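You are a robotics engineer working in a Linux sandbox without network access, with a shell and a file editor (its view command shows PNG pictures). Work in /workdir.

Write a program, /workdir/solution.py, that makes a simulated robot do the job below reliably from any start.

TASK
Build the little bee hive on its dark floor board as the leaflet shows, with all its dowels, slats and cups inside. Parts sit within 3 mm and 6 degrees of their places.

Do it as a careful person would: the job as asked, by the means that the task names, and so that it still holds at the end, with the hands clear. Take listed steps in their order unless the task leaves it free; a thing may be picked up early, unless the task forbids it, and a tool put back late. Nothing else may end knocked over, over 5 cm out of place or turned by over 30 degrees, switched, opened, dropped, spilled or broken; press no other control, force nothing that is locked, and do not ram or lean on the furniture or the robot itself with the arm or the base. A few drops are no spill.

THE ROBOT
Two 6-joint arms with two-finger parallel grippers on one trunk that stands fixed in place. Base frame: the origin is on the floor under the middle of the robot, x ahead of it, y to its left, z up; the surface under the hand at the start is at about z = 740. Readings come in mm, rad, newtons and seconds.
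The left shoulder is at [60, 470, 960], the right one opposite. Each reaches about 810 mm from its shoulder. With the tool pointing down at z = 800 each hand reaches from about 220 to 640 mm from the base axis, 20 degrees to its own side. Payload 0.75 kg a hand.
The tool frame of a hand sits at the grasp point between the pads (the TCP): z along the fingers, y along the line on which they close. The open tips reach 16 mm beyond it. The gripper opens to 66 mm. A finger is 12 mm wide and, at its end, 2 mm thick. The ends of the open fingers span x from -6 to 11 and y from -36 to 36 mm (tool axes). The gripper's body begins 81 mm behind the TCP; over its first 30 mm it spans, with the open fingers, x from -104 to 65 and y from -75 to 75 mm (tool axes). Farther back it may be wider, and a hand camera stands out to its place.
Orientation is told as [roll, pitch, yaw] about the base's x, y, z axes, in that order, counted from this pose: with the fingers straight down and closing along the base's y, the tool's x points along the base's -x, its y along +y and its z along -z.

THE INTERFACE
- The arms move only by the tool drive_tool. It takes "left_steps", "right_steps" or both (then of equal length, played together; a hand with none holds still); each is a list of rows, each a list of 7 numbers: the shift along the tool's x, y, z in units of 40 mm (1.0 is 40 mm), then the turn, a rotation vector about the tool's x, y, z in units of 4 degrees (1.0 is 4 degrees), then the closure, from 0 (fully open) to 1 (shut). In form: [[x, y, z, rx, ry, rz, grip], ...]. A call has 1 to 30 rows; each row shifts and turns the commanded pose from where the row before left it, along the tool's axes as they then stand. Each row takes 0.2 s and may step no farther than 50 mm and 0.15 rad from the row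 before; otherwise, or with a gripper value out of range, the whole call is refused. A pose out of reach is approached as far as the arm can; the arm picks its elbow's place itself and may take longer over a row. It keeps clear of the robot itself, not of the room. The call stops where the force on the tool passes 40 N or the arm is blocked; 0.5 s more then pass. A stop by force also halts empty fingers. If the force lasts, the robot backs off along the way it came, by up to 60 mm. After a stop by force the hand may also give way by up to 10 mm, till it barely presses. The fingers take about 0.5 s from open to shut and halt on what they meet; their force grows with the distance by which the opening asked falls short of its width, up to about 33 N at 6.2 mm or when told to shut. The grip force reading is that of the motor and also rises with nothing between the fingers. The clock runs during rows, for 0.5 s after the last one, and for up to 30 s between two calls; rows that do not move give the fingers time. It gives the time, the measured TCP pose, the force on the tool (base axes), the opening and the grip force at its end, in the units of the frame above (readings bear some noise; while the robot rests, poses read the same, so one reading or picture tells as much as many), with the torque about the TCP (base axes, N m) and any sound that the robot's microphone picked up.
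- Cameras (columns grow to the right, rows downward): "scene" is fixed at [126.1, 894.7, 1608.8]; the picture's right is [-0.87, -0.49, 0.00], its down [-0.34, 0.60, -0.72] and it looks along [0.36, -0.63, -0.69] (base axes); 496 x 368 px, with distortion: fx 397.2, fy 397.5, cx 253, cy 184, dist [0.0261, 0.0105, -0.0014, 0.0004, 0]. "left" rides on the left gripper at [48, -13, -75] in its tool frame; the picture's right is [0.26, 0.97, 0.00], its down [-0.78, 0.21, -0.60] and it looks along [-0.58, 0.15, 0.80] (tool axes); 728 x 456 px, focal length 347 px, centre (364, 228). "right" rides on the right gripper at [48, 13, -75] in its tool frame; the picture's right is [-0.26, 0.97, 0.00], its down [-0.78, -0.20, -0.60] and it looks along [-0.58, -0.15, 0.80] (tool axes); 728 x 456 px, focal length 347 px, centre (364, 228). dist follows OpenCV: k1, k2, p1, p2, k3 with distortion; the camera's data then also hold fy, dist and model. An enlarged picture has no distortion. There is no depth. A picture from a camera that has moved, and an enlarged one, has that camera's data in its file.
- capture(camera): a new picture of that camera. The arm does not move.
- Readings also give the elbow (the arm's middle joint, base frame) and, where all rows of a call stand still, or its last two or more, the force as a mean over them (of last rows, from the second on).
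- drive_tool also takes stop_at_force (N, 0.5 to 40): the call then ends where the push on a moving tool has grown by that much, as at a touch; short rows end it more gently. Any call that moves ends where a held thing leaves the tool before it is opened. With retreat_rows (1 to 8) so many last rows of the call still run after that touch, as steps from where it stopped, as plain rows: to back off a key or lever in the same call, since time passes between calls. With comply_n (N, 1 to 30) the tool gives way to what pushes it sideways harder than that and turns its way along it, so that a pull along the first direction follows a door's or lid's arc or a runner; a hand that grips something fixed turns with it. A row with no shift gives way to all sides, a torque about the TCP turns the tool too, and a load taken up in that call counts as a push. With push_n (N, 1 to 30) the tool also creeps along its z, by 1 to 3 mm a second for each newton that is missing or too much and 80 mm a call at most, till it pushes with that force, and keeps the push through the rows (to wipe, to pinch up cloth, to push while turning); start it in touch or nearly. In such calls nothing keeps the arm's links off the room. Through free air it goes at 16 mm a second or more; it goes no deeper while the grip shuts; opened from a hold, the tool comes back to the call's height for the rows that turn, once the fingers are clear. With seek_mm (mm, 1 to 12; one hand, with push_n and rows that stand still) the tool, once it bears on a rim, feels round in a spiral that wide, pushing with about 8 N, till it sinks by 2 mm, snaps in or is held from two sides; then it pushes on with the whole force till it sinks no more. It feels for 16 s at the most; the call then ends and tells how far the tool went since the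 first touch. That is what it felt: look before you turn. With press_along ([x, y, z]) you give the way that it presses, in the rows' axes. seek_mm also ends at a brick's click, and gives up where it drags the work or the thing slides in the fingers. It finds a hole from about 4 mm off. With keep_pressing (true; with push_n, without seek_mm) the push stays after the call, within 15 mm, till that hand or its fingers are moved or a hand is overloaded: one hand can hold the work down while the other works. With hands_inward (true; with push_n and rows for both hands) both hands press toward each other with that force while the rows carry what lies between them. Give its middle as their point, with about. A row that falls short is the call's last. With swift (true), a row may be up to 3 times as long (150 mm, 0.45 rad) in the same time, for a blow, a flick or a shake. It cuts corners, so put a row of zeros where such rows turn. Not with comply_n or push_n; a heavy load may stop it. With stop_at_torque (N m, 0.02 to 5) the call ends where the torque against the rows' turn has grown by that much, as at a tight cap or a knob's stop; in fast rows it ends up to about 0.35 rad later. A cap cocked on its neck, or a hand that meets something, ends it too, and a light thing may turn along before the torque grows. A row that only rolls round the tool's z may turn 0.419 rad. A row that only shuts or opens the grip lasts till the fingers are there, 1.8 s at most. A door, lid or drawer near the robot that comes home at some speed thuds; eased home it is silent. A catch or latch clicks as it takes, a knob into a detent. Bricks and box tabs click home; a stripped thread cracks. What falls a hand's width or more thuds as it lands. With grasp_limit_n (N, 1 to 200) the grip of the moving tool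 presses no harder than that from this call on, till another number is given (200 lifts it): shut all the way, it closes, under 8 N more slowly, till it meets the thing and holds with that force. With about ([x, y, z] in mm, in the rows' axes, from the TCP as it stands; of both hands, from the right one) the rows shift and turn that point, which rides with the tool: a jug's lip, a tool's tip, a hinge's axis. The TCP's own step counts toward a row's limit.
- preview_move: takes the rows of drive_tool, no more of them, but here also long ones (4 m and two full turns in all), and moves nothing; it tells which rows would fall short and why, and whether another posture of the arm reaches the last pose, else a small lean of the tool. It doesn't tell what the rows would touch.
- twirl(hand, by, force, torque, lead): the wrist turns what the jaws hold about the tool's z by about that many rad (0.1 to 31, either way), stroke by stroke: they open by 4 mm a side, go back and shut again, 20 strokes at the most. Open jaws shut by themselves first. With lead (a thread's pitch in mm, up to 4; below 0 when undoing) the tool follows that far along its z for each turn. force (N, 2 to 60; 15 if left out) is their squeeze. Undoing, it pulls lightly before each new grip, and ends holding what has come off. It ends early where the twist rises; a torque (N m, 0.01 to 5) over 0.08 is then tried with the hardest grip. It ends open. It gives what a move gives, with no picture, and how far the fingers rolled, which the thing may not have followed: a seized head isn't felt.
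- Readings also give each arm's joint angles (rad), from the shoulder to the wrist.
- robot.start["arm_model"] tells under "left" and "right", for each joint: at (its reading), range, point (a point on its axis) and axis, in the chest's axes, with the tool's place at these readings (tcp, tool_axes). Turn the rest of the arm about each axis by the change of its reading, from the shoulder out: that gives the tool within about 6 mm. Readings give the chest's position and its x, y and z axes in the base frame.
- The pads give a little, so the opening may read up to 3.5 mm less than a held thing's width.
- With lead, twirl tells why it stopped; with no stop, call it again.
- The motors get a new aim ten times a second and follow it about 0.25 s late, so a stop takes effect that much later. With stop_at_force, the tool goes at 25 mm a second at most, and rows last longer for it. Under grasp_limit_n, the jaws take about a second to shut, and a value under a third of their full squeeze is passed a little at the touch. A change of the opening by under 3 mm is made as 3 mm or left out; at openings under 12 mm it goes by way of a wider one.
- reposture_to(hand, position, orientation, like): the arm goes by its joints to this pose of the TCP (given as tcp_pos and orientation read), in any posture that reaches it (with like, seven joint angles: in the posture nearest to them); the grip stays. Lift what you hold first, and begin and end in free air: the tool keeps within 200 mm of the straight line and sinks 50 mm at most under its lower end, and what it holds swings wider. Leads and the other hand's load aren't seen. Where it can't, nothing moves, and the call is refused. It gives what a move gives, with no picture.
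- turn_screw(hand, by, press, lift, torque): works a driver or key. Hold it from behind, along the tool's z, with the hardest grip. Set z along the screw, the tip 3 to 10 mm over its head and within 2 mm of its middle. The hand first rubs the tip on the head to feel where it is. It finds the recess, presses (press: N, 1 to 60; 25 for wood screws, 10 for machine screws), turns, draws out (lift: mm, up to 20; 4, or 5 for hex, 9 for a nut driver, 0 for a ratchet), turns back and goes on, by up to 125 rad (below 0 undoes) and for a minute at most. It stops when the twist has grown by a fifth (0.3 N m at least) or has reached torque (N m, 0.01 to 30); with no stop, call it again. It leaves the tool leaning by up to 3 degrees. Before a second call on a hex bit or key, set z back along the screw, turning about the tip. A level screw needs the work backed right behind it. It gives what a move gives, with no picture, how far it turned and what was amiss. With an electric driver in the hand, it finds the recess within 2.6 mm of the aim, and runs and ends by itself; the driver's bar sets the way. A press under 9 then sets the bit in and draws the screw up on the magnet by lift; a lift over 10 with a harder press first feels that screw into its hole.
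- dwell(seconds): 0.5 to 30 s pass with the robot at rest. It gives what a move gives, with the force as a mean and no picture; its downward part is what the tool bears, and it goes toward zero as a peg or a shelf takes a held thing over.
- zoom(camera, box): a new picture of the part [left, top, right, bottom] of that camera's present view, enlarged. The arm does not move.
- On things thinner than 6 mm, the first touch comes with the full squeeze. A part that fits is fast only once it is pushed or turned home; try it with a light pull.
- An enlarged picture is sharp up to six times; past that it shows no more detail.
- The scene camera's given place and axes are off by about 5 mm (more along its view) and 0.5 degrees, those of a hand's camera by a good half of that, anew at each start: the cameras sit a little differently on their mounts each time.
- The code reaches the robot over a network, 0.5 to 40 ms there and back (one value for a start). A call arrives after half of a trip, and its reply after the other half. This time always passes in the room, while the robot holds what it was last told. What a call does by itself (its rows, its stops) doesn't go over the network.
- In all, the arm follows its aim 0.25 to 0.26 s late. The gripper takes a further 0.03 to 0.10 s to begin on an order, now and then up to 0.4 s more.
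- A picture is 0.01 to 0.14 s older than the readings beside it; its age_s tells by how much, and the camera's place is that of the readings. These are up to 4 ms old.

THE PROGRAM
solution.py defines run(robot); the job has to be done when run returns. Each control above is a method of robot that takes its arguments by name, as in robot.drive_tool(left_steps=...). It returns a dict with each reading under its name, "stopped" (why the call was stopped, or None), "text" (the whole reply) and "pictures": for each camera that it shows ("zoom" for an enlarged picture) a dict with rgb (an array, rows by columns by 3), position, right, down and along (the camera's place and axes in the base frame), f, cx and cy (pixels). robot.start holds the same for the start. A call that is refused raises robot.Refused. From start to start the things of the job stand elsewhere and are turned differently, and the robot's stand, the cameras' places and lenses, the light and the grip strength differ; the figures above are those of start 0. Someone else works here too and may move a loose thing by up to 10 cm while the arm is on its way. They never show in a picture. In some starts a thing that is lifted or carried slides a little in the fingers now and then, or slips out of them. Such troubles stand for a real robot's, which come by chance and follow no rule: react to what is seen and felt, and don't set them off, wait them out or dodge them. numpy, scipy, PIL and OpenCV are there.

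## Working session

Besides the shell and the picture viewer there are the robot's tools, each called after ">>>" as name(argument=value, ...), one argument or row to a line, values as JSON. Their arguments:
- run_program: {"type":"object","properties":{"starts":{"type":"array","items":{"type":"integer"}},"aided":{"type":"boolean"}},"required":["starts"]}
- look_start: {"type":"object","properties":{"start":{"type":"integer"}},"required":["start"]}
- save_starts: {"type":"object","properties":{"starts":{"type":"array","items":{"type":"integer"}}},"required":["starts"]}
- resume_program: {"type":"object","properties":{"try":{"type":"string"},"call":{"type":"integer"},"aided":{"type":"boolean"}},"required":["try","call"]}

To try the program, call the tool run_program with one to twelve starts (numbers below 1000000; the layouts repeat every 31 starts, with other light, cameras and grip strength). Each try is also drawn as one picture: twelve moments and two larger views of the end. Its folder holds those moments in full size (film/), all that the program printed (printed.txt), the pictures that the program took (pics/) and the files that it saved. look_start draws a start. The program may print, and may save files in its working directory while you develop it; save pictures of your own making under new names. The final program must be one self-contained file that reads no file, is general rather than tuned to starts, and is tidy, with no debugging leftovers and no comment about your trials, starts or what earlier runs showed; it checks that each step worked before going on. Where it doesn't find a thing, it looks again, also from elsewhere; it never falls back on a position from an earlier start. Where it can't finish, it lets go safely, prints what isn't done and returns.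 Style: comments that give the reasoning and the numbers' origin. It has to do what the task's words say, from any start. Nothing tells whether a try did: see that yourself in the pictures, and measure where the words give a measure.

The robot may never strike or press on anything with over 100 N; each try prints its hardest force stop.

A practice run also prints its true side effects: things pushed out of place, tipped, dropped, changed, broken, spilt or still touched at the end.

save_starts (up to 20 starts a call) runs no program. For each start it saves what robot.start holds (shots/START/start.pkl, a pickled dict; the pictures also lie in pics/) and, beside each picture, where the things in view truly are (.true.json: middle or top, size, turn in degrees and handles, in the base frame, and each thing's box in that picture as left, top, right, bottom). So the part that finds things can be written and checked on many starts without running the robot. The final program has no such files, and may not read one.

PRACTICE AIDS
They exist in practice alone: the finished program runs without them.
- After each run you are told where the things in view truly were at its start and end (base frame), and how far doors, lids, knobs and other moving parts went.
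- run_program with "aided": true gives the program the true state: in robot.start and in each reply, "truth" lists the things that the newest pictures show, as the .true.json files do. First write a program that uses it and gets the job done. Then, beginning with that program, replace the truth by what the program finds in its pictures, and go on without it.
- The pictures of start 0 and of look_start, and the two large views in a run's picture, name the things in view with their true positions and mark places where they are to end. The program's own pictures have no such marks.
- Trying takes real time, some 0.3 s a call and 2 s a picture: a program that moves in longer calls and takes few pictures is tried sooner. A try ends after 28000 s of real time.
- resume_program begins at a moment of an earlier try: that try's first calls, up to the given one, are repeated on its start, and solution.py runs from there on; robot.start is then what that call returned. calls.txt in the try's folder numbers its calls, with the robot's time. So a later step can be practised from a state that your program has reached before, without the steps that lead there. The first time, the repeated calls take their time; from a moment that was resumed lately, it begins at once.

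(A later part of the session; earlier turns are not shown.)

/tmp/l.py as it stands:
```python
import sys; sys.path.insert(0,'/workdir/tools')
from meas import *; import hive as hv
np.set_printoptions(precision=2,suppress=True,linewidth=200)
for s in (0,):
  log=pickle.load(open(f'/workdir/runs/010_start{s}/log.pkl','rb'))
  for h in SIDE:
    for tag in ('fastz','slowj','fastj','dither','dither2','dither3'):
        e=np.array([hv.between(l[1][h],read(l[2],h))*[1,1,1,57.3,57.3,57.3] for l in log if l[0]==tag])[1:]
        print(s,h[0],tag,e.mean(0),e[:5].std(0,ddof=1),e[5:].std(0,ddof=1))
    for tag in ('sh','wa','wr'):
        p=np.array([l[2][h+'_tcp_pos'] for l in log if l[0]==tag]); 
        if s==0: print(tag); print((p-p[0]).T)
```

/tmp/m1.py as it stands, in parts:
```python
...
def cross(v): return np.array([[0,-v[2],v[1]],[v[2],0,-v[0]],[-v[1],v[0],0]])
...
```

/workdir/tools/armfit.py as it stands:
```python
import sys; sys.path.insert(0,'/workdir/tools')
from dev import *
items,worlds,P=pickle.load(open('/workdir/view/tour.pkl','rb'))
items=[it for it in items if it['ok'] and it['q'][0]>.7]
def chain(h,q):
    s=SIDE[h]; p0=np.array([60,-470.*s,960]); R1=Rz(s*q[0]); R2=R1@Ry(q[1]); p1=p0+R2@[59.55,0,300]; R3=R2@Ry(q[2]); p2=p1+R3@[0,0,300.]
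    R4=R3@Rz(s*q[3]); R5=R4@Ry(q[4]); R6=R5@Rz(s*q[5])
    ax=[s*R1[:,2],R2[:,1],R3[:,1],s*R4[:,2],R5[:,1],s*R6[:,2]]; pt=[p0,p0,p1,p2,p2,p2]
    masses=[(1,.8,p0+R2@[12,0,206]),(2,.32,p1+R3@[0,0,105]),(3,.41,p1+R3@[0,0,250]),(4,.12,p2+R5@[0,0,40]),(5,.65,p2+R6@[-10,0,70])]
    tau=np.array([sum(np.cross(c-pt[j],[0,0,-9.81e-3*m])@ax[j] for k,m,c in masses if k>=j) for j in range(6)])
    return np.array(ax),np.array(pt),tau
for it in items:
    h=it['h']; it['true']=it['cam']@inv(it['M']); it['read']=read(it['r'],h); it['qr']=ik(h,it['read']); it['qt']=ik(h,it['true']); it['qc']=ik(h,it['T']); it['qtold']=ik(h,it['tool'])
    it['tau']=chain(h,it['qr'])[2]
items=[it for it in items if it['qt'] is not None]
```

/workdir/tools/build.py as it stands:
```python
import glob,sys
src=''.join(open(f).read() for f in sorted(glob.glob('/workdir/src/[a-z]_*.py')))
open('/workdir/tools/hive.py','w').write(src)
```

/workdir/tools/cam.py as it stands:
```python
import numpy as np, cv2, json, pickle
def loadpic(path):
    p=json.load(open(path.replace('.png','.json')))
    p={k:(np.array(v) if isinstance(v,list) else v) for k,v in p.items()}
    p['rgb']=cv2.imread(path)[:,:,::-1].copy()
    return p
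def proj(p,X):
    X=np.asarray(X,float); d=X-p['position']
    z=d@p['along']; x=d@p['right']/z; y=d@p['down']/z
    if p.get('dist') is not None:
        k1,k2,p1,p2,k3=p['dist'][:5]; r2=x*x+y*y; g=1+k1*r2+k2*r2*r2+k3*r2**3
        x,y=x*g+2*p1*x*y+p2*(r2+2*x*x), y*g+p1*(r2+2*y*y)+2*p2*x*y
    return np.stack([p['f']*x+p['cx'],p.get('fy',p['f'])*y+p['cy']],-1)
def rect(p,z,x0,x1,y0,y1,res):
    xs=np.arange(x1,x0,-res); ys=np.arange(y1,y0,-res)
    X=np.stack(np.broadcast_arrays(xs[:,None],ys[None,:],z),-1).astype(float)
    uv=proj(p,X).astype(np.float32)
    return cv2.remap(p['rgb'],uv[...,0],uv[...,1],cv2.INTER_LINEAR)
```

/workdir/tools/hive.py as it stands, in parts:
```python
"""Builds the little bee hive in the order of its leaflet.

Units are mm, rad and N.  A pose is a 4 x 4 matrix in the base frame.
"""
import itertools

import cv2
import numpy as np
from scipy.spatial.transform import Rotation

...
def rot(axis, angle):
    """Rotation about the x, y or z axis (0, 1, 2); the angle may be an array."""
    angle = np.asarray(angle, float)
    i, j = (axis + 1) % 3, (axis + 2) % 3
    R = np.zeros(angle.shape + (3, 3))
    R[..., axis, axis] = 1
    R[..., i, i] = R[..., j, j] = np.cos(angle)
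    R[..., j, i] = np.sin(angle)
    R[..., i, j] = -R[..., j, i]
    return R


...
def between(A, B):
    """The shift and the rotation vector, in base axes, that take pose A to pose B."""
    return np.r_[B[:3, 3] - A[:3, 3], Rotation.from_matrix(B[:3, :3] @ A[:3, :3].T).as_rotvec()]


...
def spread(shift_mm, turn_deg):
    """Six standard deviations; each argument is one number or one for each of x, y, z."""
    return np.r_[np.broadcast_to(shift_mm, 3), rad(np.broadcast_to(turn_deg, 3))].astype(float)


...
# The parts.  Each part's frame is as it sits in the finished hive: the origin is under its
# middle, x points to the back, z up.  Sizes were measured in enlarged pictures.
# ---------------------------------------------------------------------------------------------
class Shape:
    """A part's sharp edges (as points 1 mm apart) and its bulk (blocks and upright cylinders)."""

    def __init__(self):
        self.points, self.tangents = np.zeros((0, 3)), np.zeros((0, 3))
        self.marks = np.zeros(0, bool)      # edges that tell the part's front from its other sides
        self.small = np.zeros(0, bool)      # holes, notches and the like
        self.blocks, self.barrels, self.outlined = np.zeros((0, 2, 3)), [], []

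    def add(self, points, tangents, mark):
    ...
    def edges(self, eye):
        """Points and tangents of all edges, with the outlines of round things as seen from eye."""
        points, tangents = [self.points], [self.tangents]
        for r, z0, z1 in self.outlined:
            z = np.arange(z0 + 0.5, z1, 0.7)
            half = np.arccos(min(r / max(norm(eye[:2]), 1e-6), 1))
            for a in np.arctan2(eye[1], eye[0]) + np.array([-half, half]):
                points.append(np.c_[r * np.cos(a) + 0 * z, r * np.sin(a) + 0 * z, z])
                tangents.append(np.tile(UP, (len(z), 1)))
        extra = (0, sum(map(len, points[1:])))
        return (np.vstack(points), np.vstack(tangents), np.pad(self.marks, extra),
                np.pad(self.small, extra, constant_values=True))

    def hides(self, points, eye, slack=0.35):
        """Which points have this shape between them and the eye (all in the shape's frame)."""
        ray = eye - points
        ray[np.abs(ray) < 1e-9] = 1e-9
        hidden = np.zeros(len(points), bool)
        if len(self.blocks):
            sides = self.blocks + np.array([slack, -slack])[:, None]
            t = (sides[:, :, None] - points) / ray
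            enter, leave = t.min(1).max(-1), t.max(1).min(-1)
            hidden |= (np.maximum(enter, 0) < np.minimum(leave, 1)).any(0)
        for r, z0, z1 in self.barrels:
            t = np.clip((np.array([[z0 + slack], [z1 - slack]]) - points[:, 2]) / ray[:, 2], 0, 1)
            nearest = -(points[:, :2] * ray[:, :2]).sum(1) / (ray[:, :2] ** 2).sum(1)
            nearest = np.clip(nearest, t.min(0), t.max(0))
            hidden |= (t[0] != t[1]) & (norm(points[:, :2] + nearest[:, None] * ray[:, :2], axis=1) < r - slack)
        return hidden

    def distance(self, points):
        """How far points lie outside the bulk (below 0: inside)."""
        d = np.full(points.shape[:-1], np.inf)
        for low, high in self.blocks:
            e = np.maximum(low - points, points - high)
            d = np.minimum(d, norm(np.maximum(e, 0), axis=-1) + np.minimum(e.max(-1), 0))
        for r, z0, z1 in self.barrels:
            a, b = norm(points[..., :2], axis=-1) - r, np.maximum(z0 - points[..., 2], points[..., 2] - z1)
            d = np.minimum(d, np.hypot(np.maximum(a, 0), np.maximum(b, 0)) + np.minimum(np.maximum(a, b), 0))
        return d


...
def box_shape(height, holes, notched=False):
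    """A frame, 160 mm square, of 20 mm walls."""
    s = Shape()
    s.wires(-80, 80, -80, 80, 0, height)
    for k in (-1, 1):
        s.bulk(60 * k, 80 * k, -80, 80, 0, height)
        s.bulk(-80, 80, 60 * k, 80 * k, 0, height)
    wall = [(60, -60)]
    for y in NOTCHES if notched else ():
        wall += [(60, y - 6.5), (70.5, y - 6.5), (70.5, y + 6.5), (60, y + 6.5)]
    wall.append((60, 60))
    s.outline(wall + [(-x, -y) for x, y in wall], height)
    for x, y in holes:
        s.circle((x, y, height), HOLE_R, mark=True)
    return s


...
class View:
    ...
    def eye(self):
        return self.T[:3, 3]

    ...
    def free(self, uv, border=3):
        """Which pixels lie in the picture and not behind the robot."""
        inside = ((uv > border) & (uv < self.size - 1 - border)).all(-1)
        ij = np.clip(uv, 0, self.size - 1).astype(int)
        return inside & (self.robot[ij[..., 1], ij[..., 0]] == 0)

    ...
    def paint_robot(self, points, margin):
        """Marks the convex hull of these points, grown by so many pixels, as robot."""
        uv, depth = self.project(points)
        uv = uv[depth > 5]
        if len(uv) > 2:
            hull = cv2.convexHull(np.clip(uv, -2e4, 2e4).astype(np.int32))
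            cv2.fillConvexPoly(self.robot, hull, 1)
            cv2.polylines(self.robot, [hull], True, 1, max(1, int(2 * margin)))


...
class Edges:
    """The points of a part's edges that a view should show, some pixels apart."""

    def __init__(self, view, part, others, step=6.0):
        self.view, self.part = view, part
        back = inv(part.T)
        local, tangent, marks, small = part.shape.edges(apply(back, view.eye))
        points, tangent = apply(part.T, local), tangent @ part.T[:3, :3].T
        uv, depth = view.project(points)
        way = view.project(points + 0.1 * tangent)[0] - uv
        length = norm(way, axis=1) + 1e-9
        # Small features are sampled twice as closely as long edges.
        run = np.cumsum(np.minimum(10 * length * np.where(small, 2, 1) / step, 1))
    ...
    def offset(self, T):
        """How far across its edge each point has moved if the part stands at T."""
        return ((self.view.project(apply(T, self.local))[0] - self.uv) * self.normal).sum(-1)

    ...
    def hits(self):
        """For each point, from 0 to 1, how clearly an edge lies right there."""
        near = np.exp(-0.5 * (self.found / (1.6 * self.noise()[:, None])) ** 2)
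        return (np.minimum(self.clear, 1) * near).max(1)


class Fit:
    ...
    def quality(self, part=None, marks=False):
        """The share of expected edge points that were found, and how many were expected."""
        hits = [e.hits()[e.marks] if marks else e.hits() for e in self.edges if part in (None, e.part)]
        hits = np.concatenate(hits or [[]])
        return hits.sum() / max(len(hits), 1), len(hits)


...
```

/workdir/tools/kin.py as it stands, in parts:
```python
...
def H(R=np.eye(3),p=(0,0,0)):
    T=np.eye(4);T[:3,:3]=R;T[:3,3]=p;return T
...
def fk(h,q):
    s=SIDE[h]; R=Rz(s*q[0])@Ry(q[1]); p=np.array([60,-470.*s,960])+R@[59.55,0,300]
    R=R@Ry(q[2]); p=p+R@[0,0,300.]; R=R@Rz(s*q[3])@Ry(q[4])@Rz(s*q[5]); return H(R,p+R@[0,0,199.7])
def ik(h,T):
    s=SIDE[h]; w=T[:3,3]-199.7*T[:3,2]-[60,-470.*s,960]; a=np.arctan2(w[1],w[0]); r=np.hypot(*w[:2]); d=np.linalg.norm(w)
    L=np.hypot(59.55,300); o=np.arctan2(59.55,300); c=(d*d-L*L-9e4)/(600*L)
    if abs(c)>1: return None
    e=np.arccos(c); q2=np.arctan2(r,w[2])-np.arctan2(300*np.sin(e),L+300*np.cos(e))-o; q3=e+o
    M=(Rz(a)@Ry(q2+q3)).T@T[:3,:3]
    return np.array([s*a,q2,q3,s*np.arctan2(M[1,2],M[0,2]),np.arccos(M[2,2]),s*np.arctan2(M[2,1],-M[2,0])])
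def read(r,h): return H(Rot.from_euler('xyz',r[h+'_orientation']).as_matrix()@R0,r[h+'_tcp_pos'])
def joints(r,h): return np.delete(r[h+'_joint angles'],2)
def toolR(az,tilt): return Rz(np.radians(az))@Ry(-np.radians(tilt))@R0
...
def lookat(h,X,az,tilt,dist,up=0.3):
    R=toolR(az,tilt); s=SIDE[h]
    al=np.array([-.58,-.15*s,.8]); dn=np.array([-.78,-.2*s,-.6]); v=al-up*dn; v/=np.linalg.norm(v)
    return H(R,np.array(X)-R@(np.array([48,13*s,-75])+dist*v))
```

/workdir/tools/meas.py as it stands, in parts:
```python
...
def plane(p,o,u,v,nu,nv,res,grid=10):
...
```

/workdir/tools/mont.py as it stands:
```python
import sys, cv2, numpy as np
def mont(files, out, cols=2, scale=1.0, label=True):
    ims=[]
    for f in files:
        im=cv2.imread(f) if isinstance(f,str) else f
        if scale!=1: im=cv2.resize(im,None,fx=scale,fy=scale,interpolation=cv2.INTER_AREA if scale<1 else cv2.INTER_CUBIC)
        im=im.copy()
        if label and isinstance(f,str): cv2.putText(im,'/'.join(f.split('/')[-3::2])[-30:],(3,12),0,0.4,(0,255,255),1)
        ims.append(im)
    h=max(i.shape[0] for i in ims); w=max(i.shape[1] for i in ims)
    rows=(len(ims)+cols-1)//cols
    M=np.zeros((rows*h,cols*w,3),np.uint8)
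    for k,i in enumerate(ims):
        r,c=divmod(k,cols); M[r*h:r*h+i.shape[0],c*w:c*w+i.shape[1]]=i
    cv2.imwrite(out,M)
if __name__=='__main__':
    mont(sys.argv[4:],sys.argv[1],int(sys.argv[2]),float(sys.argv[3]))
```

>>> run_program(
  starts=[0],
)

```text
start 0: the program crashed; ended at 65 s after 41 calls; force stops 0; side effects: none; picture: runs/010_start0/film.png
truly, at the start (base frame, mm): nest box middle [560.0, 358.0, 770.0], turned -83.0 degrees; brood box middle [562.0, 583.0, 765.0], turned 46.0 degrees; honey box middle [553.0, -85.0, 762.0], turned -94.0 degrees; hive lid middle [664.0, -291.0, 759.0], turned 109.0 degrees; hive dowel middle [295.0, 409.0, 755.0], turned 66.0 degrees; hive dowel middle [354.0, 120.0, 755.0], turned -124.0 degrees; hive dowel middle [282.0, 331.0, 755.0], turned 144.0 degrees; hive dowel middle [328.0, 192.0, 755.0], turned 146.0 degrees; hive dowel middle [673.0, 140.0, 755.0], turned 144.0 degrees; hive dowel middle [423.0, 298.0, 755.0], turned -6.0 degrees; entrance plate middle [350.0, 462.0, 765.0], turned 173.0 degrees; bamboo slat middle [368.0, -52.0, 756.0], turned -93.0 degrees; bamboo slat middle [366.0, -93.0, 756.0], turned -93.0 degrees; bamboo slat middle [364.0, -134.0, 756.0], turned -93.0 degrees; feeder cup middle [438.0, -220.0, 753.0], turned -124.0 degrees; feeder cup middle [343.0, -224.0, 753.0], turned 143.0 degrees
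truly, at the end (base frame, mm): nest box middle [560.0, 358.0, 770.0], turned -83.0 degrees; brood box middle [562.0, 583.0, 765.0], turned 46.0 degrees; honey box middle [553.0, -85.0, 762.0], turned -94.0 degrees; hive lid middle [664.0, -291.0, 759.0], turned 109.0 degrees; hive dowel middle [295.0, 409.0, 755.0], turned 66.0 degrees; hive dowel middle [354.0, 120.0, 755.0], turned -124.0 degrees; hive dowel middle [282.0, 331.0, 755.0], turned 144.0 degrees; hive dowel middle [328.0, 192.0, 755.0], turned 146.0 degrees; hive dowel middle [673.0, 140.0, 755.0], turned 144.0 degrees; hive dowel middle [423.0, 298.0, 755.0], turned -6.0 degrees; entrance plate middle [350.0, 462.0, 765.0], turned 173.0 degrees; bamboo slat middle [368.0, -52.0, 756.0], turned -93.0 degrees; bamboo slat middle [366.0, -93.0, 756.0], turned -93.0 degrees; vent bung middle [414.0, 529.0, 754.0], turned 51.0 degrees; hive floor middle [493.0, 120.0, 755.0], turned -90.0 degrees; wax cake middle [840.0, -410.0, 755.0], turned -90.0 degrees
Traceback (most recent call last):
  File "solution.py", line 32, in run
    go('dither',lambda h:[jo(h,band*a*(-1)**k,o) for k,a in enumerate((3.2,3,2.8,2.6,2.3,2,1.8,1.6,1.4,1.2,1,0))])
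    ~~^^^^^^^^^^^^^^^^^^^^^^^^^^^^^^^^^^^^^^^^^^^^^^^^^^^^^^^^^^^^^^^^^^^^^^^^^^^^^^^^^^^^^^^^^^^^^^^^^^^^^^^^^^^^
  File "solution.py", line 16, in go
    r=robot.drive_tool(**steps); log.append((tag,dict(aim),strip(r))); return r
Refused: row 2 steps farther than a row can; nothing moved
```

```bash
python3 /tmp/l.py
```

```text
Traceback (most recent call last):
  File "/tmp/l.py", line 5, in <module>
    log=pickle.load(open(f'/workdir/runs/010_start{s}/log.pkl','rb'))
                    ~~~~^^^^^^^^^^^^^^^^^^^^^^^^^^^^^^^^^^^^^^^^^^^^
FileNotFoundError: [Errno 2] No such file or directory: '/workdir/runs/010_start0/log.pkl'
```

```bash
cd /workdir && sed -i "s/r=robot.drive_tool(\*\*steps); log/r=robot.drive_tool(**steps,swift=tag=='dither'); log/" solution.py && sed -i 's/010_start/011_start/' /tmp/l.py && python3 - <<'E'
import sys; sys.path.insert(0,'/workdir/tools')
from kin import *
band=np.array([.45,.8,-.55,.45,-.55,.6])
for h,T in {'left':H(toolR(-20,20),[560,200,930]),'right':H(toolR(10,25),[680,-400,900])}.items():
    q=ik(h,T); print(np.linalg.norm(fk(h,q+np.radians(band*2))[:3,3]-fk(h,q-np.radians(band*2))[:3,3]),q)
E
```

```text
32.184524056223665 [ 0.51498644  0.55281551  1.24112608 -0.06700792  1.00402422  0.19209682]
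32.347193689933995 [ 0.10272183  0.73832476  1.03658373  0.03778833  0.93168141 -0.08765003]
```

>>> run_program(
  starts=[0],
)

```text
start 0: the program ran to its end; ended at 233 s after 129 calls; force stops 0; side effects: none; picture: runs/011_start0/film.png
truly, at the start (base frame, mm): nest box middle [560.0, 358.0, 770.0], turned -83.0 degrees; brood box middle [562.0, 583.0, 765.0], turned 46.0 degrees; honey box middle [553.0, -85.0, 762.0], turned -94.0 degrees; hive lid middle [664.0, -291.0, 759.0], turned 109.0 degrees; hive dowel middle [295.0, 409.0, 755.0], turned 66.0 degrees; hive dowel middle [354.0, 120.0, 755.0], turned -124.0 degrees; hive dowel middle [282.0, 331.0, 755.0], turned 144.0 degrees; hive dowel middle [328.0, 192.0, 755.0], turned 146.0 degrees; hive dowel middle [673.0, 140.0, 755.0], turned 144.0 degrees; hive dowel middle [423.0, 298.0, 755.0], turned -6.0 degrees; entrance plate middle [350.0, 462.0, 765.0], turned 173.0 degrees; bamboo slat middle [368.0, -52.0, 756.0], turned -93.0 degrees; bamboo slat middle [366.0, -93.0, 756.0], turned -93.0 degrees; bamboo slat middle [364.0, -134.0, 756.0], turned -93.0 degrees; feeder cup middle [438.0, -220.0, 753.0], turned -124.0 degrees; feeder cup middle [343.0, -224.0, 753.0], turned 143.0 degrees
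truly, at the end (base frame, mm): nest box middle [560.0, 358.0, 770.0], turned -83.0 degrees; brood box middle [562.0, 583.0, 765.0], turned 46.0 degrees; honey box middle [553.0, -85.0, 762.0], turned -94.0 degrees; hive lid middle [664.0, -291.0, 759.0], turned 109.0 degrees; hive dowel middle [295.0, 409.0, 755.0], turned 66.0 degrees; hive dowel middle [354.0, 120.0, 755.0], turned -124.0 degrees; hive dowel middle [282.0, 331.0, 755.0], turned 144.0 degrees; hive dowel middle [328.0, 192.0, 755.0], turned 146.0 degrees; hive dowel middle [673.0, 140.0, 755.0], turned 144.0 degrees; hive dowel middle [423.0, 298.0, 755.0], turned -6.0 degrees; entrance plate middle [350.0, 462.0, 765.0], turned 173.0 degrees; bamboo slat middle [368.0, -52.0, 756.0], turned -93.0 degrees; bamboo slat middle [366.0, -93.0, 756.0], turned -93.0 degrees; vent bung middle [414.0, 529.0, 754.0], turned 51.0 degrees; hive floor middle [493.0, 120.0, 755.0], turned -90.0 degrees; wax cake middle [840.0, -410.0, 755.0], turned -90.0 degrees
```

```bash
python3 /tmp/l.py
```

```text
0 l fastz [-1.49  0.33 -7.23  0.41  0.91  0.03] [0.41 0.23 0.67 0.1  0.07 0.03] [0.37 0.81 2.27 0.09 0.2  0.04]
0 l slowj [-3.11 -2.57 -6.16  0.02  0.89  0.02] [0.46 0.29 0.7  0.18 0.15 0.12] [0.5  0.27 1.25 0.17 0.19 0.1 ]
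0 l fastj [-2.87 -1.76 -5.65  0.06  0.8   0.18] [0.63 0.94 0.39 0.04 0.02 0.14] [0.62 0.61 0.42 0.05 0.08 0.11]
0 l dither [ -3.15   0.4  -16.39   0.71   1.58   0.14] [1.34 1.28 1.11 0.17 0.32 0.14] [0.83 0.89 0.36 0.1  0.11 0.08]
0 l dither2 [ -3.39   2.32 -18.38   1.27   1.97  -0.07] [0.81 0.56 0.55 0.19 0.13 0.08] [0.53 0.82 0.36 0.13 0.12 0.1 ]
0 l dither3 [ -3.23   2.33 -18.3    1.21   1.98   0.05] [0.58 0.91 0.8  0.13 0.1  0.12] [0.62 0.56 0.88 0.09 0.15 0.11]
sh
[[  0.   -0.5  -0.4  -0.3  -0.7  -0.9  -0.6   0.1   0.2  -1.   -0.8  -0.4  -0.3  -0.7  -1.6  -1.4]
 [  0.    0.1  -0.1  -0.2  -0.2  -0.4  -0.5  -1.2  -1.2   0.1  -0.1  -0.5  -0.6  -0.4  -0.1  -0.3]
 [  0.   -2.8  -2.7  -3.2  -4.9  -5.4  -6.1  -5.8  -6.3 -10.  -10.4 -10.2 -10.3 -12.3 -14.4 -14.5]]
wa
[[ 0.   0.1  0.1 -0.2 -0.7 -0.8 -0.7 -1.  -1.3 -1.6 -1.6 -2.1 -2.6 -2.6 -3.2 -3.3]
 [ 0.  -0.1 -0.2 -1.2 -1.9 -2.1 -2.9 -3.4 -3.3 -3.8 -4.5 -4.6 -5.3 -5.4 -6.1 -6.4]
 [ 0.   0.   0.  -0.2 -0.3 -0.4 -0.2 -0.2 -0.4 -0.5 -0.6 -0.7 -1.  -1.  -1.  -1.1]]
wr
[[ 0.   0.   0.   0.1  0.  -0.3 -0.4 -0.4 -0.5 -2.1 -2.1 -2.2 -2.2 -2.3 -3.6 -4.1]
 [ 0.  -0.1 -0.1 -0.2 -0.2 -0.6 -0.6 -0.6 -0.6  0.3  0.3  0.3  0.3  0.3  0.8  2. ]
 [ 0.  -0.1  0.2  0.1  0.  -0.2 -0.3 -0.4 -0.5 -1.2 -1.3 -1.3 -1.4 -1.5 -3.2 -3.6]]
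0 r fastz [-1.36 -1.83 -9.04  0.1   1.17 -0.31] [0.55 0.29 0.76 0.03 0.05 0.01] [0.71 0.59 3.12 0.02 0.3  0.06]
0 r slowj [-1.64  3.03 -8.92  0.06  1.12  0.03] [0.46 0.55 1.05 0.16 0.3  0.08] [0.62 0.41 1.32 0.11 0.24 0.06]
0 r fastj [-1.12  1.63 -7.86  0.12  1.1  -0.23] [0.41 0.59 0.5  0.06 0.1  0.04] [0.58 0.62 0.47 0.09 0.09 0.04]
0 r dither [ -3.22   0.22 -19.13  -0.26   2.08  -0.05] [0.85 0.46 1.43 0.1  0.19 0.08] [0.54 0.63 1.62 0.14 0.14 0.11]
0 r dither2 [ -4.03  -1.76 -19.32  -0.51   2.48  -0.05] [0.3  1.19 0.25 0.18 0.06 0.13] [0.88 0.63 1.13 0.12 0.23 0.14]
0 r dither3 [ -3.16  -1.16 -19.61  -0.66   2.42   0.13] [0.43 0.16 0.79 0.1  0.17 0.04] [0.8  0.69 1.92 0.07 0.23 0.06]
sh
[[  0.    0.5   0.   -0.1   0.1  -0.1  -0.6  -0.4   0.8  -0.3  -0.4   0.1  -2.   -1.9  -1.5  -0.9]
 [  0.    0.3   0.    0.1   0.1   0.2  -0.2  -0.1   0.2   1.2   1.3   1.3   0.6   0.6   0.7   0.6]
 [  0.   -0.1  -2.6  -3.8  -4.   -5.3  -7.2  -7.4  -7.1  -9.1  -9.3  -9.2 -14.3 -14.4 -14.4 -14.4]]
wa
[[ 0.  -0.1 -0.1 -0.2 -0.2 -0.7 -1.  -1.  -1.2 -1.1 -1.1 -0.7 -0.7 -1.3 -1.4 -1.4]
 [ 0.  -0.1 -0.1 -0.1 -0.1 -0.2  1.1  1.1  2.   2.6  2.8  3.5  3.6  4.7  4.8  4.9]
 [ 0.  -0.1 -0.3 -0.4 -0.5 -1.9 -2.1 -2.2 -2.1 -2.4 -2.5 -2.6 -2.9 -2.8 -2.9 -3. ]]
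wr
[[ 0.  -1.2 -1.3 -1.4 -1.5 -1.5 -2.6 -2.6 -2.7 -2.8 -2.8 -3.6 -3.7 -3.8 -3.9 -5.7]
 [ 0.   0.3  0.4  0.4  0.5  0.5  0.8  0.8  0.8  0.9  0.9  0.8  0.8  0.9  0.9  0.6]
 [ 0.  -0.6 -0.7 -0.9 -1.  -1.1 -1.4 -1.5 -1.6 -1.7 -1.8 -2.2 -2.2 -2.3 -2.5 -3.7]]
```

```bash
cd /workdir && cat > /tmp/l.py <<'E'
import sys; sys.path.insert(0,'/workdir/tools')
from armfit import *
np.set_printoptions(precision=3,suppress=True,linewidth=200)
for s in (0,1,3,5):
  log=pickle.load(open(f'/workdir/runs/007_start{s}/log.pkl','rb'))[0]
  for h in SIDE:
    L=[l for l in log if l[0]==h]; c=np.array([ik(h,l[1]) for l in L]); q=np.array([joints(l[2],h) for l in L]); tau=np.array([chain(h,x)[2] for x in q])
    out=[]
    for j in range(6):
        d=np.diff(c[:,j]); k=np.flatnonzero(np.abs(d)>.08)+1; w=np.sign(d[k-1]); lag=np.degrees(q[k,j]-c[k,j]); t=tau[k,j]
        A=np.c_[t,-w,-w*np.abs(t)] if j in(1,2) else np.c_[t,-w] if j in (3,4) else np.c_[-w]
        x=np.linalg.lstsq(A,lag,rcond=None)[0]; out.append(f'{x}±{(lag-A@x).std():.2f}')
    print(s,h[0],*out)
print(np.percentile(np.abs(tau),[10,50,90],axis=0))
E
python3 /tmp/l.py; python3 - <<'E'
import pickle
d=pickle.load(open('/workdir/shots/0/start.pkl','rb')); print(d['arm_model']['left'])
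E
```

```text
0 l [0.167]±0.14 [0.162 0.409 0.038]±0.12 [0.145 0.059 0.123]±0.22 [0.931 0.103]±0.17 [0.691 0.136]±0.25 [0.283]±0.17
0 r [0.047]±0.15 [0.16 0.44 0.04]±0.09 [ 0.143  1.032 -0.179]±0.17 [0.9   0.193]±0.20 [1.36  0.083]±0.20 [0.348]±0.22
1 l [0.127]±0.16 [0.157 0.379 0.041]±0.12 [ 0.147 -0.096  0.128]±0.14 [1.251 0.012]±0.18 [1.2   0.047]±0.17 [0.31]±0.13
1 r [-0.019]±0.16 [0.16  0.383 0.042]±0.11 [ 0.149 -0.564  0.282]±0.19 [1.089 0.068]±0.15 [0.982 0.119]±0.18 [0.291]±0.20
3 l [0.112]±0.19 [0.168 0.339 0.053]±0.10 [ 0.132  0.624 -0.069]±0.21 [1.277 0.133]±0.17 [0.929 0.056]±0.20 [0.361]±0.17
3 r [0.031]±0.14 [0.162 0.416 0.043]±0.12 [ 0.152  0.688 -0.058]±0.24 [1.119 0.132]±0.19 [0.666 0.092]±0.22 [0.329]±0.18
5 l [0.137]±0.14 [0.159 0.261 0.063]±0.10 [0.13  0.187 0.047]±0.32 [1.275 0.071]±0.19 [1.179 0.142]±0.21 [0.277]±0.20
5 r [0.108]±0.12 [0.164 0.298 0.052]±0.13 [ 0.131  0.31  -0.007]±0.22 [1.292 0.164]±0.21 [0.778 0.047]±0.22 [0.377]±0.25
[[0.    5.103 3.159 0.01  0.049 0.   ]
 [0.    7.366 3.486 0.08  0.153 0.001]
 [0.    8.975 3.705 0.271 0.246 0.002]]
{'at': [0.69883, 0.09791, 0.0, 1.52594, 0.00105, 1.53921, 0.69551], 'range': [[-3.05433, 3.05433], [-1.81514, 1.22173], [0.0, 0.0], [0.03491, 3.10669], [-3.05433, 3.05433], [-1.8326, 2.19911], [-3.05433, 3.05433]], 'point': [[60.0, 470.0, -48.0], [60.0, 470.0, 0.0], [60.0, 470.0, 0.0], [127.8, 413.0, 292.7], [280.7, 284.5, 282.1], [357.2, 220.3, 276.8], [355.4, 221.6, 172.1]], 'axis': [[0.0, 0.0, -1.0], [0.6433, 0.7656, 0.0], [0.0, 0.0, 0.0], [0.6433, 0.7656, 0.0], [-0.7645, 0.6424, 0.0531], [0.6433, 0.7656, -0.001], [0.0171, -0.0131, 0.9998]], 'slides': [False, False, False, False, False, False, False], 'tcp': [353.8, 222.9, 77.1], 'tool_axes': [[-0.9999, 0.0024, 0.0163], [0.0026, 0.9999, 0.013], [-0.0163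, 0.0131, -0.9998]]}
```

```bash
cd /workdir && cat > /tmp/g.py <<'E'
import sys; sys.path.insert(0,'/workdir/tools')
from meas import *
log,extra,sz=pickle.load(open('/workdir/runs/007_start0/log.pkl','rb'))
ims=[]
for i in (0,2):
    r,z1,z2,c=extra[i]; T=read(r,'left'); R=T[:3,:3]
    ims.append(plane(z1,T[:3,3],R[:,2],R[:,1] if i==0 else R[:,0],(-250,30),(-140,110),.4,20))
mont(ims,'/workdir/view/a.png',2)
E
python3 /tmp/g.py
```

```text
(no output)
```

View /workdir/view/a.png

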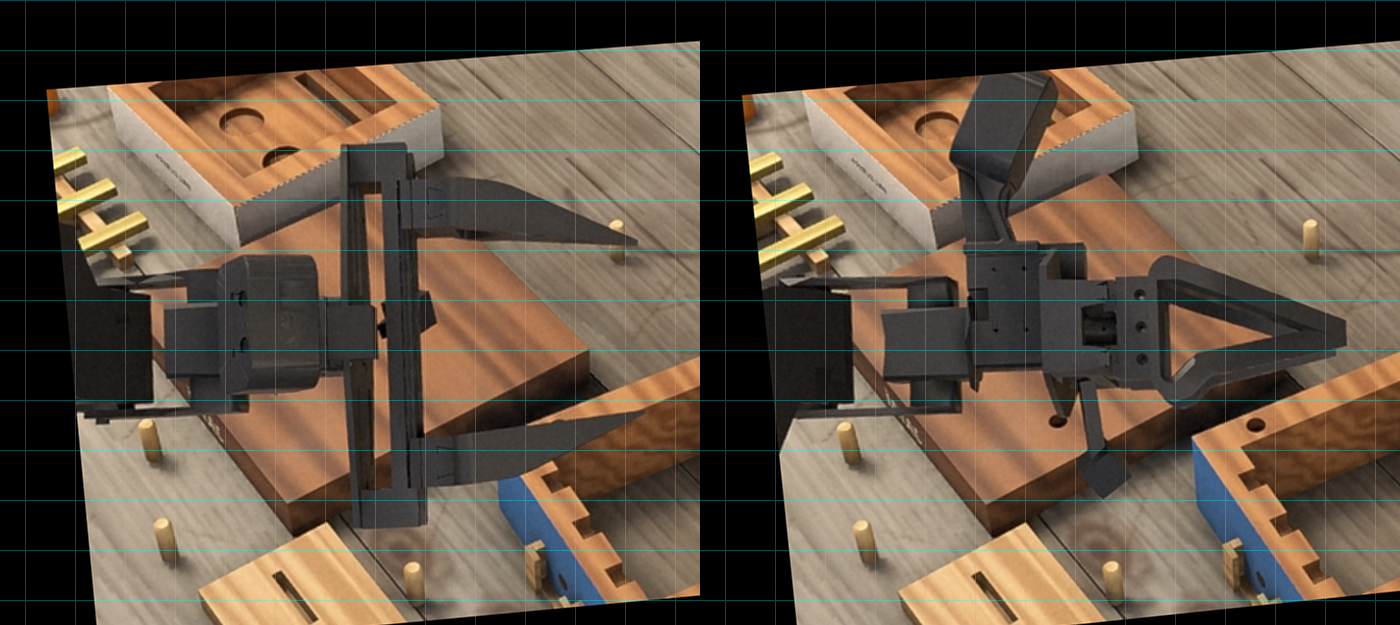

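```bash
cd /workdir && cat runs/005_start0/pics/007_left.json; echo; cat runs/005_start0/pics/008_zoom.json; echo; cat runs/003_start0/pics/000_scene.json; echo; cat runs/003_start0/pics/002_zoom.json; echo; head -12 runs/005_start0/calls.txt | cut -c1-220; head -5 runs/003_start0/calls.txt | cut -c1-200; python3 - <<'E'
import json,glob,numpy as np
z=set();S={}
for f in glob.glob('/workdir/shots/*/pics/*.true.json'):
    for t in json.load(open(f))['things']: z.add(t['foot_top_z'][0]); S.setdefault(t['name'],set()).add(tuple(t['size']))
print(z,S)
print([ (json.load(open(f'/workdir/shots/{s}/pics/000_left.json'))['f'],json.load(open(f'/workdir/shots/{s}/pics/000_left.json')).get('dist')) for s in range(0,20,3)])
E
```

```text
{"position": [370.6, 330.1, 897.8], "right": [-0.2387, 0.9686, -0.0698], "down": [0.5498, 0.194, 0.8125], "along": [0.8005, 0.1555, -0.5787], "f": 346.6, "cx": 364.0, "cy": 228.0, "age_s": 0.051}
{"position": [370.4, 330.2, 897.8], "right": [-0.2387, 0.9686, -0.0697], "down": [0.5497, 0.1939, 0.8126], "along": [0.8006, 0.1555, -0.5787], "f": 1033.0, "cx": 364.0, "cy": 530.5, "age_s": 0.047}
{"position": [126.1, 894.7, 1608.8], "right": [-0.8705, -0.4922, 0.0], "down": [-0.3394, 0.6003, -0.7241], "along": [0.3564, -0.6304, -0.6897], "f": 397.2, "cx": 253.0, "cy": 184.0, "fy": 397.5, "dist": [0.0261, 0.0105, -0.0014, 0.0004, 0], "model": "radial", "age_s": 0.049}
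{"position": [126.1, 894.7, 1608.8], "right": [-0.8705, -0.4922, 0.0], "down": [-0.3394, 0.6003, -0.7241], "along": [0.3564, -0.6304, -0.6897], "f": 1471.8, "cx": 929.4, "cy": 125.0, "age_s": 0.042}
1 1.3 s reposture_to
2 1.3 s capture
3 2.6 s reposture_to
4 2.6 s capture
5 2.7 s zoom
6 4.6 s reposture_to
7 4.6 s capture
8 4.7 s zoom
9 6.6 s reposture_to
10 6.6 s capture
11 6.7 s zoom
12 8.7 s reposture_to
1 0.0 s zoom
2 0.1 s zoom
3 0.1 s zoom
4 0.1 s zoom
5 0.1 s zoom
{752.0, 740.0} {'nest box': {(160.0, 170.0, 60.0)}, 'brood box': {(160.0, 160.0, 50.0)}, 'honey box': {(160.0, 160.0, 45.0)}, 'hive lid': {(160.0, 160.0, 39.0)}, 'hive dowel': {(10.0, 10.0, 30.0)}, 'entrance plate': {(40.0, 20.0, 50.0)}, 'bamboo slat': {(12.0, 140.0, 8.0)}, 'feeder cup': {(28.0, 28.0, 26.0)}, 'vent bung': {(24.0, 24.0, 28.0)}}
[(346.6, None), (346.6, None), (346.6, None), (346.6, None), (346.6, None), (346.6, None), (346.6, None)]
```

```bash
cd /workdir && mkdir -p old && cp -r src old/src1 && cp tools/hive.py old/hive1.py && rm src/*.py && cat > src/a_base.py <<'E'
"""Builds the little bee hive in the order of its leaflet.

The arms are soft and their readings are some degrees off, so everything is done by sight.  Every
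picture is matched with the edges of the known parts; that corrects one joint estimate of the
arms' errors, the cameras' mounts and the parts' places.  A planner picks the hand and the grasp
for each part, and hands it on by way of the table where one grasp can't do both ends.

Units are mm, rad and N.  A pose is a 4 x 4 matrix, in the base frame unless said otherwise.
"""
import itertools

import cv2
import numpy as np
from scipy.spatial import ConvexHull
from scipy.spatial.transform import Rotation

cv2.setNumThreads(1)
inv, norm, rad = np.linalg.inv, np.linalg.norm, np.radians

TABLE = 740.0                       # height of the table, from the task
UP = np.array([0.0, 0.0, 1.0])
SIDE = {"left": -1, "right": 1}     # the left arm is the mirror image of the right one


class Trouble(Exception):
    """A step didn't work; the text says how."""


# ---------------------------------------------------------------------------------------------
# Poses.  A twist is six numbers: a shift and a rotation vector.
# ---------------------------------------------------------------------------------------------

def rot(axis, angle):
    """Rotation about the x, y or z axis (0, 1, 2); the angle may be an array."""
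    angle = np.asarray(angle, float)
    i, j = (axis + 1) % 3, (axis + 2) % 3
    R = np.zeros(angle.shape + (3, 3))
    R[..., axis, axis] = 1
    R[..., i, i] = R[..., j, j] = np.cos(angle)
    R[..., j, i] = np.sin(angle)
    R[..., i, j] = -R[..., j, i]
    return R


def pose(R=np.eye(3), p=(0, 0, 0)):
    R, p = np.asarray(R, float), np.asarray(p, float)
    T = np.zeros(np.broadcast_shapes(R.shape[:-2], p.shape[:-1]) + (4, 4))
    T[..., :3, :3], T[..., :3, 3], T[..., 3, 3] = R, p, 1
    return T


def shift(x=0.0, y=0.0, z=0.0):
    return pose(p=np.stack(np.broadcast_arrays(x, y, z), -1))


def turn(axis, angle):
    return pose(rot(axis, angle))


def upright(x, y, z, yaw=0.0):
    return shift(x, y, z) @ turn(2, yaw)


def yaw_of(T):
    return np.arctan2(T[..., 1, 0] - T[..., 0, 1], T[..., 0, 0] + T[..., 1, 1])


def lean_of(T):
    return np.arccos(np.clip(T[..., 2, 2], -1, 1))


def apply(T, points):
    return np.asarray(points, float) @ np.swapaxes(T[..., :3, :3], -1, -2) + (
        T[:3, 3] if T.ndim == 2 else T[..., None, :3, 3])


def twist(x):
    x = np.asarray(x, float)
    return pose(cv2.Rodrigues(x[3:].copy())[0], x[:3])


def between(A, B):
    """The shift and the rotation vector, in base axes, that take pose A to pose B."""
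    return np.r_[B[:3, 3] - A[:3, 3], Rotation.from_matrix(B[:3, :3] @ A[:3, :3].T).as_rotvec()]


def untwist(T):
    return between(np.eye(4), T)


def moved(T, x):
    """T shifted, and turned about its own origin, by the twist x in base axes."""
    return pose(twist(x)[:3, :3] @ T[:3, :3], T[:3, 3] + x[:3])


def adjoint(T):
    """Takes a small twist in the frame T to the same motion in the frame that T is given in."""
    R = T[:3, :3]
    return np.block([[R, np.cross(T[:3, 3], R, axis=0)], [np.zeros((3, 3)), R]])


def spread(shift_mm, turn_deg):
    """Six standard deviations; each argument is one number or one for each of x, y, z."""
    return np.r_[np.broadcast_to(shift_mm, 3), rad(np.broadcast_to(turn_deg, 3))].astype(float)

E
cat > src/b_belief.py <<'E'

# ---------------------------------------------------------------------------------------------
# What is known: a tree of frames whose errors share one covariance (a Kalman filter)
# ---------------------------------------------------------------------------------------------

class Belief:
    def __init__(self):
        self.frames, self.P = [], np.zeros((0, 0))

    def add(self, frame, sigma):
        n = len(self.P)
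        self.frames.append(frame)
        self.P = np.pad(self.P, (0, 6))
        self.P[n:, n:] = np.diag(sigma ** 2)
        return slice(n, n + 6)

    def save(self):
        return self.P.copy(), [(frame, frame.parent, frame.local) for frame in self.frames]

    def restore(self, saved):
        self.P, self.frames = saved[0].copy(), [entry[0] for entry in saved[1]]
        for frame, frame.parent, frame.local in saved[1]:
            pass

    def correct(self, step, gained):
        for frame in self.frames:
            frame.local = frame.stepped(step)
        self.P = self.P - gained
        self.P = (self.P + self.P.T) / 2

    def jacobian(self, frame, reference, about):
        """How the errors move the frame against the reference, as a twist in the frame about."""
        J = frame.jacobian() - (reference.jacobian() if reference else 0)
        return adjoint(inv(about)) @ J

    def doubt(self, frame, reference, about):
        J = self.jacobian(frame, reference, about)
        return np.sqrt(np.maximum(((J @ self.P) * J).sum(1), 0))

    def tie(self, frame, reference, about, miss, sigma):
        """Takes in that the frame lies off its estimate by the twist miss, within sigma."""
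        known = np.isfinite(sigma)
        J = self.jacobian(frame, reference, about)[known]
        gain = self.P @ J.T @ inv(J @ self.P @ J.T + np.diag(sigma[known] ** 2))
        self.correct(gain @ miss[known], gain @ J @ self.P)

    def loosen(self, frame, sigma, about=None):
        """Allows that the frame has moved by so much (in the frame about, else its own)."""
        L = np.diag(sigma) if about is None else adjoint(inv(frame.T) @ about) * sigma
        self.P[frame.index, frame.index] += L @ L.T

    def fade(self, frame, keep, sigma):
        """Keeps only a share of what is known of a frame that is sigma off its parent."""
        frame.local = twist(keep * untwist(frame.local))
        self.P[frame.index] *= keep
        self.P[:, frame.index] *= keep
        self.loosen(frame, sigma * np.sqrt(1 - keep ** 2))

    def attach(self, frame, parent):
        """From now on the frame rides with this parent (None: the room)."""
        T = frame.T
        J = self.jacobian(frame, parent, T)
        self.P[frame.index] = J @ self.P
        self.P[:, frame.index] = self.P @ J.T
        frame.parent, frame.local = parent, inv(parent.T) @ T if parent else T

    def put(self, frame, parent, local, sigma):
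        """Forgets where the frame was and takes it to be at local on the parent."""
        self.fade(frame, 0, sigma)
        frame.parent, frame.local = parent, local


class Frame:
    """A pose on its parent; its error is a twist in its own axes."""

    def __init__(self, belief, parent, local, sigma):
        self.belief, self.parent, self.local = belief, parent, local
        self.index = belief.add(self, sigma)

    @property
    def T(self):
        return self.pose()

    def stepped(self, step):
        return self.local if step is None else self.local @ twist(step[self.index])

    def on_parent(self, step):
        return self.stepped(step)

    def pose(self, step=None):
        """The pose, if the errors of all frames were as in step."""
        return self.parent.pose(step) @ self.on_parent(step) if self.parent else self.on_parent(step)

    def own_jacobian(self):
        return adjoint(self.T)

    def jacobian(self):
        J = self.parent.jacobian() if self.parent else np.zeros((6, len(self.belief.P)))
        J[:, self.index] = self.own_jacobian()
        return J

E
cat > src/c_shapes.py <<'E'

# ---------------------------------------------------------------------------------------------
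# The parts.  Each part's frame is as it sits in the finished hive: the origin is under its
# middle, x points to the back, z up.  Sizes were measured in enlarged pictures.
# ---------------------------------------------------------------------------------------------

class Shape:
    """A part's sharp edges (as points 1 mm apart) and its bulk (blocks and upright cylinders)."""

    def __init__(self):
        self.points, self.tangents = np.zeros((0, 3)), np.zeros((0, 3))
        self.marks = np.zeros(0, bool)      # edges that tell the part's front from its other sides
        self.small = np.zeros(0, bool)      # holes, notches and the like
        self.blocks, self.barrels = np.zeros((0, 2, 3)), []
        self.cloud = np.zeros((0, 3))       # points along the bulk's edges, to keep clear of

    def add(self, points, tangents, mark):
        self.points = np.vstack([self.points, points])
        self.tangents = np.vstack([self.tangents, np.broadcast_to(tangents, points.shape)])
        self.marks = np.r_[self.marks, np.full(len(points), mark)]
        self.small = np.r_[self.small, np.full(len(points), len(points) < 50)]
        return self

    def line(self, a, b, mark=False):
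        a, b = np.array(a, float), np.array(b, float)
        length = norm(b - a)
        along = np.arange(1.0, length - 0.9)            # corners are rounded: leave them out
        return self.add(a + along[:, None] * (b - a) / length, (b - a) / length, mark)

    def outline(self, corners, mark=False):
        for a, b in zip(corners, corners[1:] + corners[:1]):
            self.line(a, b, mark)
        return self

    def rect(self, x0, x1, y0, y1, z, mark=False):
        return self.outline([(x0, y0, z), (x1, y0, z), (x1, y1, z), (x0, y1, z)], mark)

    def circle(self, centre, r, mark=False, axis=2):
        a = np.arange(0, 2 * np.pi, min(1 / r, 0.13))
        ring = np.roll(np.c_[np.cos(a), np.sin(a), 0 * a], axis - 2, axis=1)
        return self.add(centre + r * ring, np.cross(np.eye(3)[axis], ring), mark)

    def wires(self, x0, x1, y0, y1, z0, z1, mark=False):
        for x, y in itertools.product((x0, x1), (y0, y1)):
            self.line((x, y, z0), (x, y, z1), mark)
        return self.rect(x0, x1, y0, y1, z0, mark).rect(x0, x1, y0, y1, z1, mark)

    def bulk(self, x0, x1, y0, y1, z0, z1):
        self.blocks = np.concatenate([self.blocks, [np.sort([(x0, y0, z0), (x1, y1, z1)], 0)]])
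        corners = list(itertools.product((x0, x1), (y0, y1), (z0, z1)))
        self.cloud = np.vstack([self.cloud, corners, Shape().wires(x0, x1, y0, y1, z0, z1).points[::5]])
        return self

    def block(self, *sides, mark=False):
        return self.bulk(*sides).wires(*sides, mark=mark)

    def barrel(self, r, z0, z1):
        self.barrels.append((r, z0, z1))
        for z in np.linspace(z0, z1, 4):
            self.cloud = np.vstack([self.cloud, Shape().circle((0, 0, z), r).points[::4]])
        return self

    def edges(self, eye):
        """Points and tangents of all edges, with the outlines of round things as seen from eye."""
        points, tangents = [self.points], [self.tangents]
        for r, z0, z1 in self.barrels:
            z = np.arange(z0 + 0.5, z1, 0.7)
            half = np.arccos(min(r / max(norm(eye[:2]), 1e-6), 1))
            for a in np.arctan2(eye[1], eye[0]) + np.array([-half, half]):
                points.append(np.c_[r * np.cos(a) + 0 * z, r * np.sin(a) + 0 * z, z])
                tangents.append(np.tile(UP, (len(z), 1)))
        extra = (0, sum(map(len, points[1:])))
        return (np.vstack(points), np.vstack(tangents), np.pad(self.marks, extra),
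                np.pad(self.small, extra, constant_values=True))

    def hides(self, points, eye, slack=0.35):
        """Which points have this shape between them and the eye (all in the shape's frame)."""
        ray = eye - points
        ray[np.abs(ray) < 1e-9] = 1e-9
        hidden = np.zeros(len(points), bool)
        if len(self.blocks):
            sides = self.blocks + np.array([slack, -slack])[:, None]
            t = (sides[:, :, None] - points) / ray
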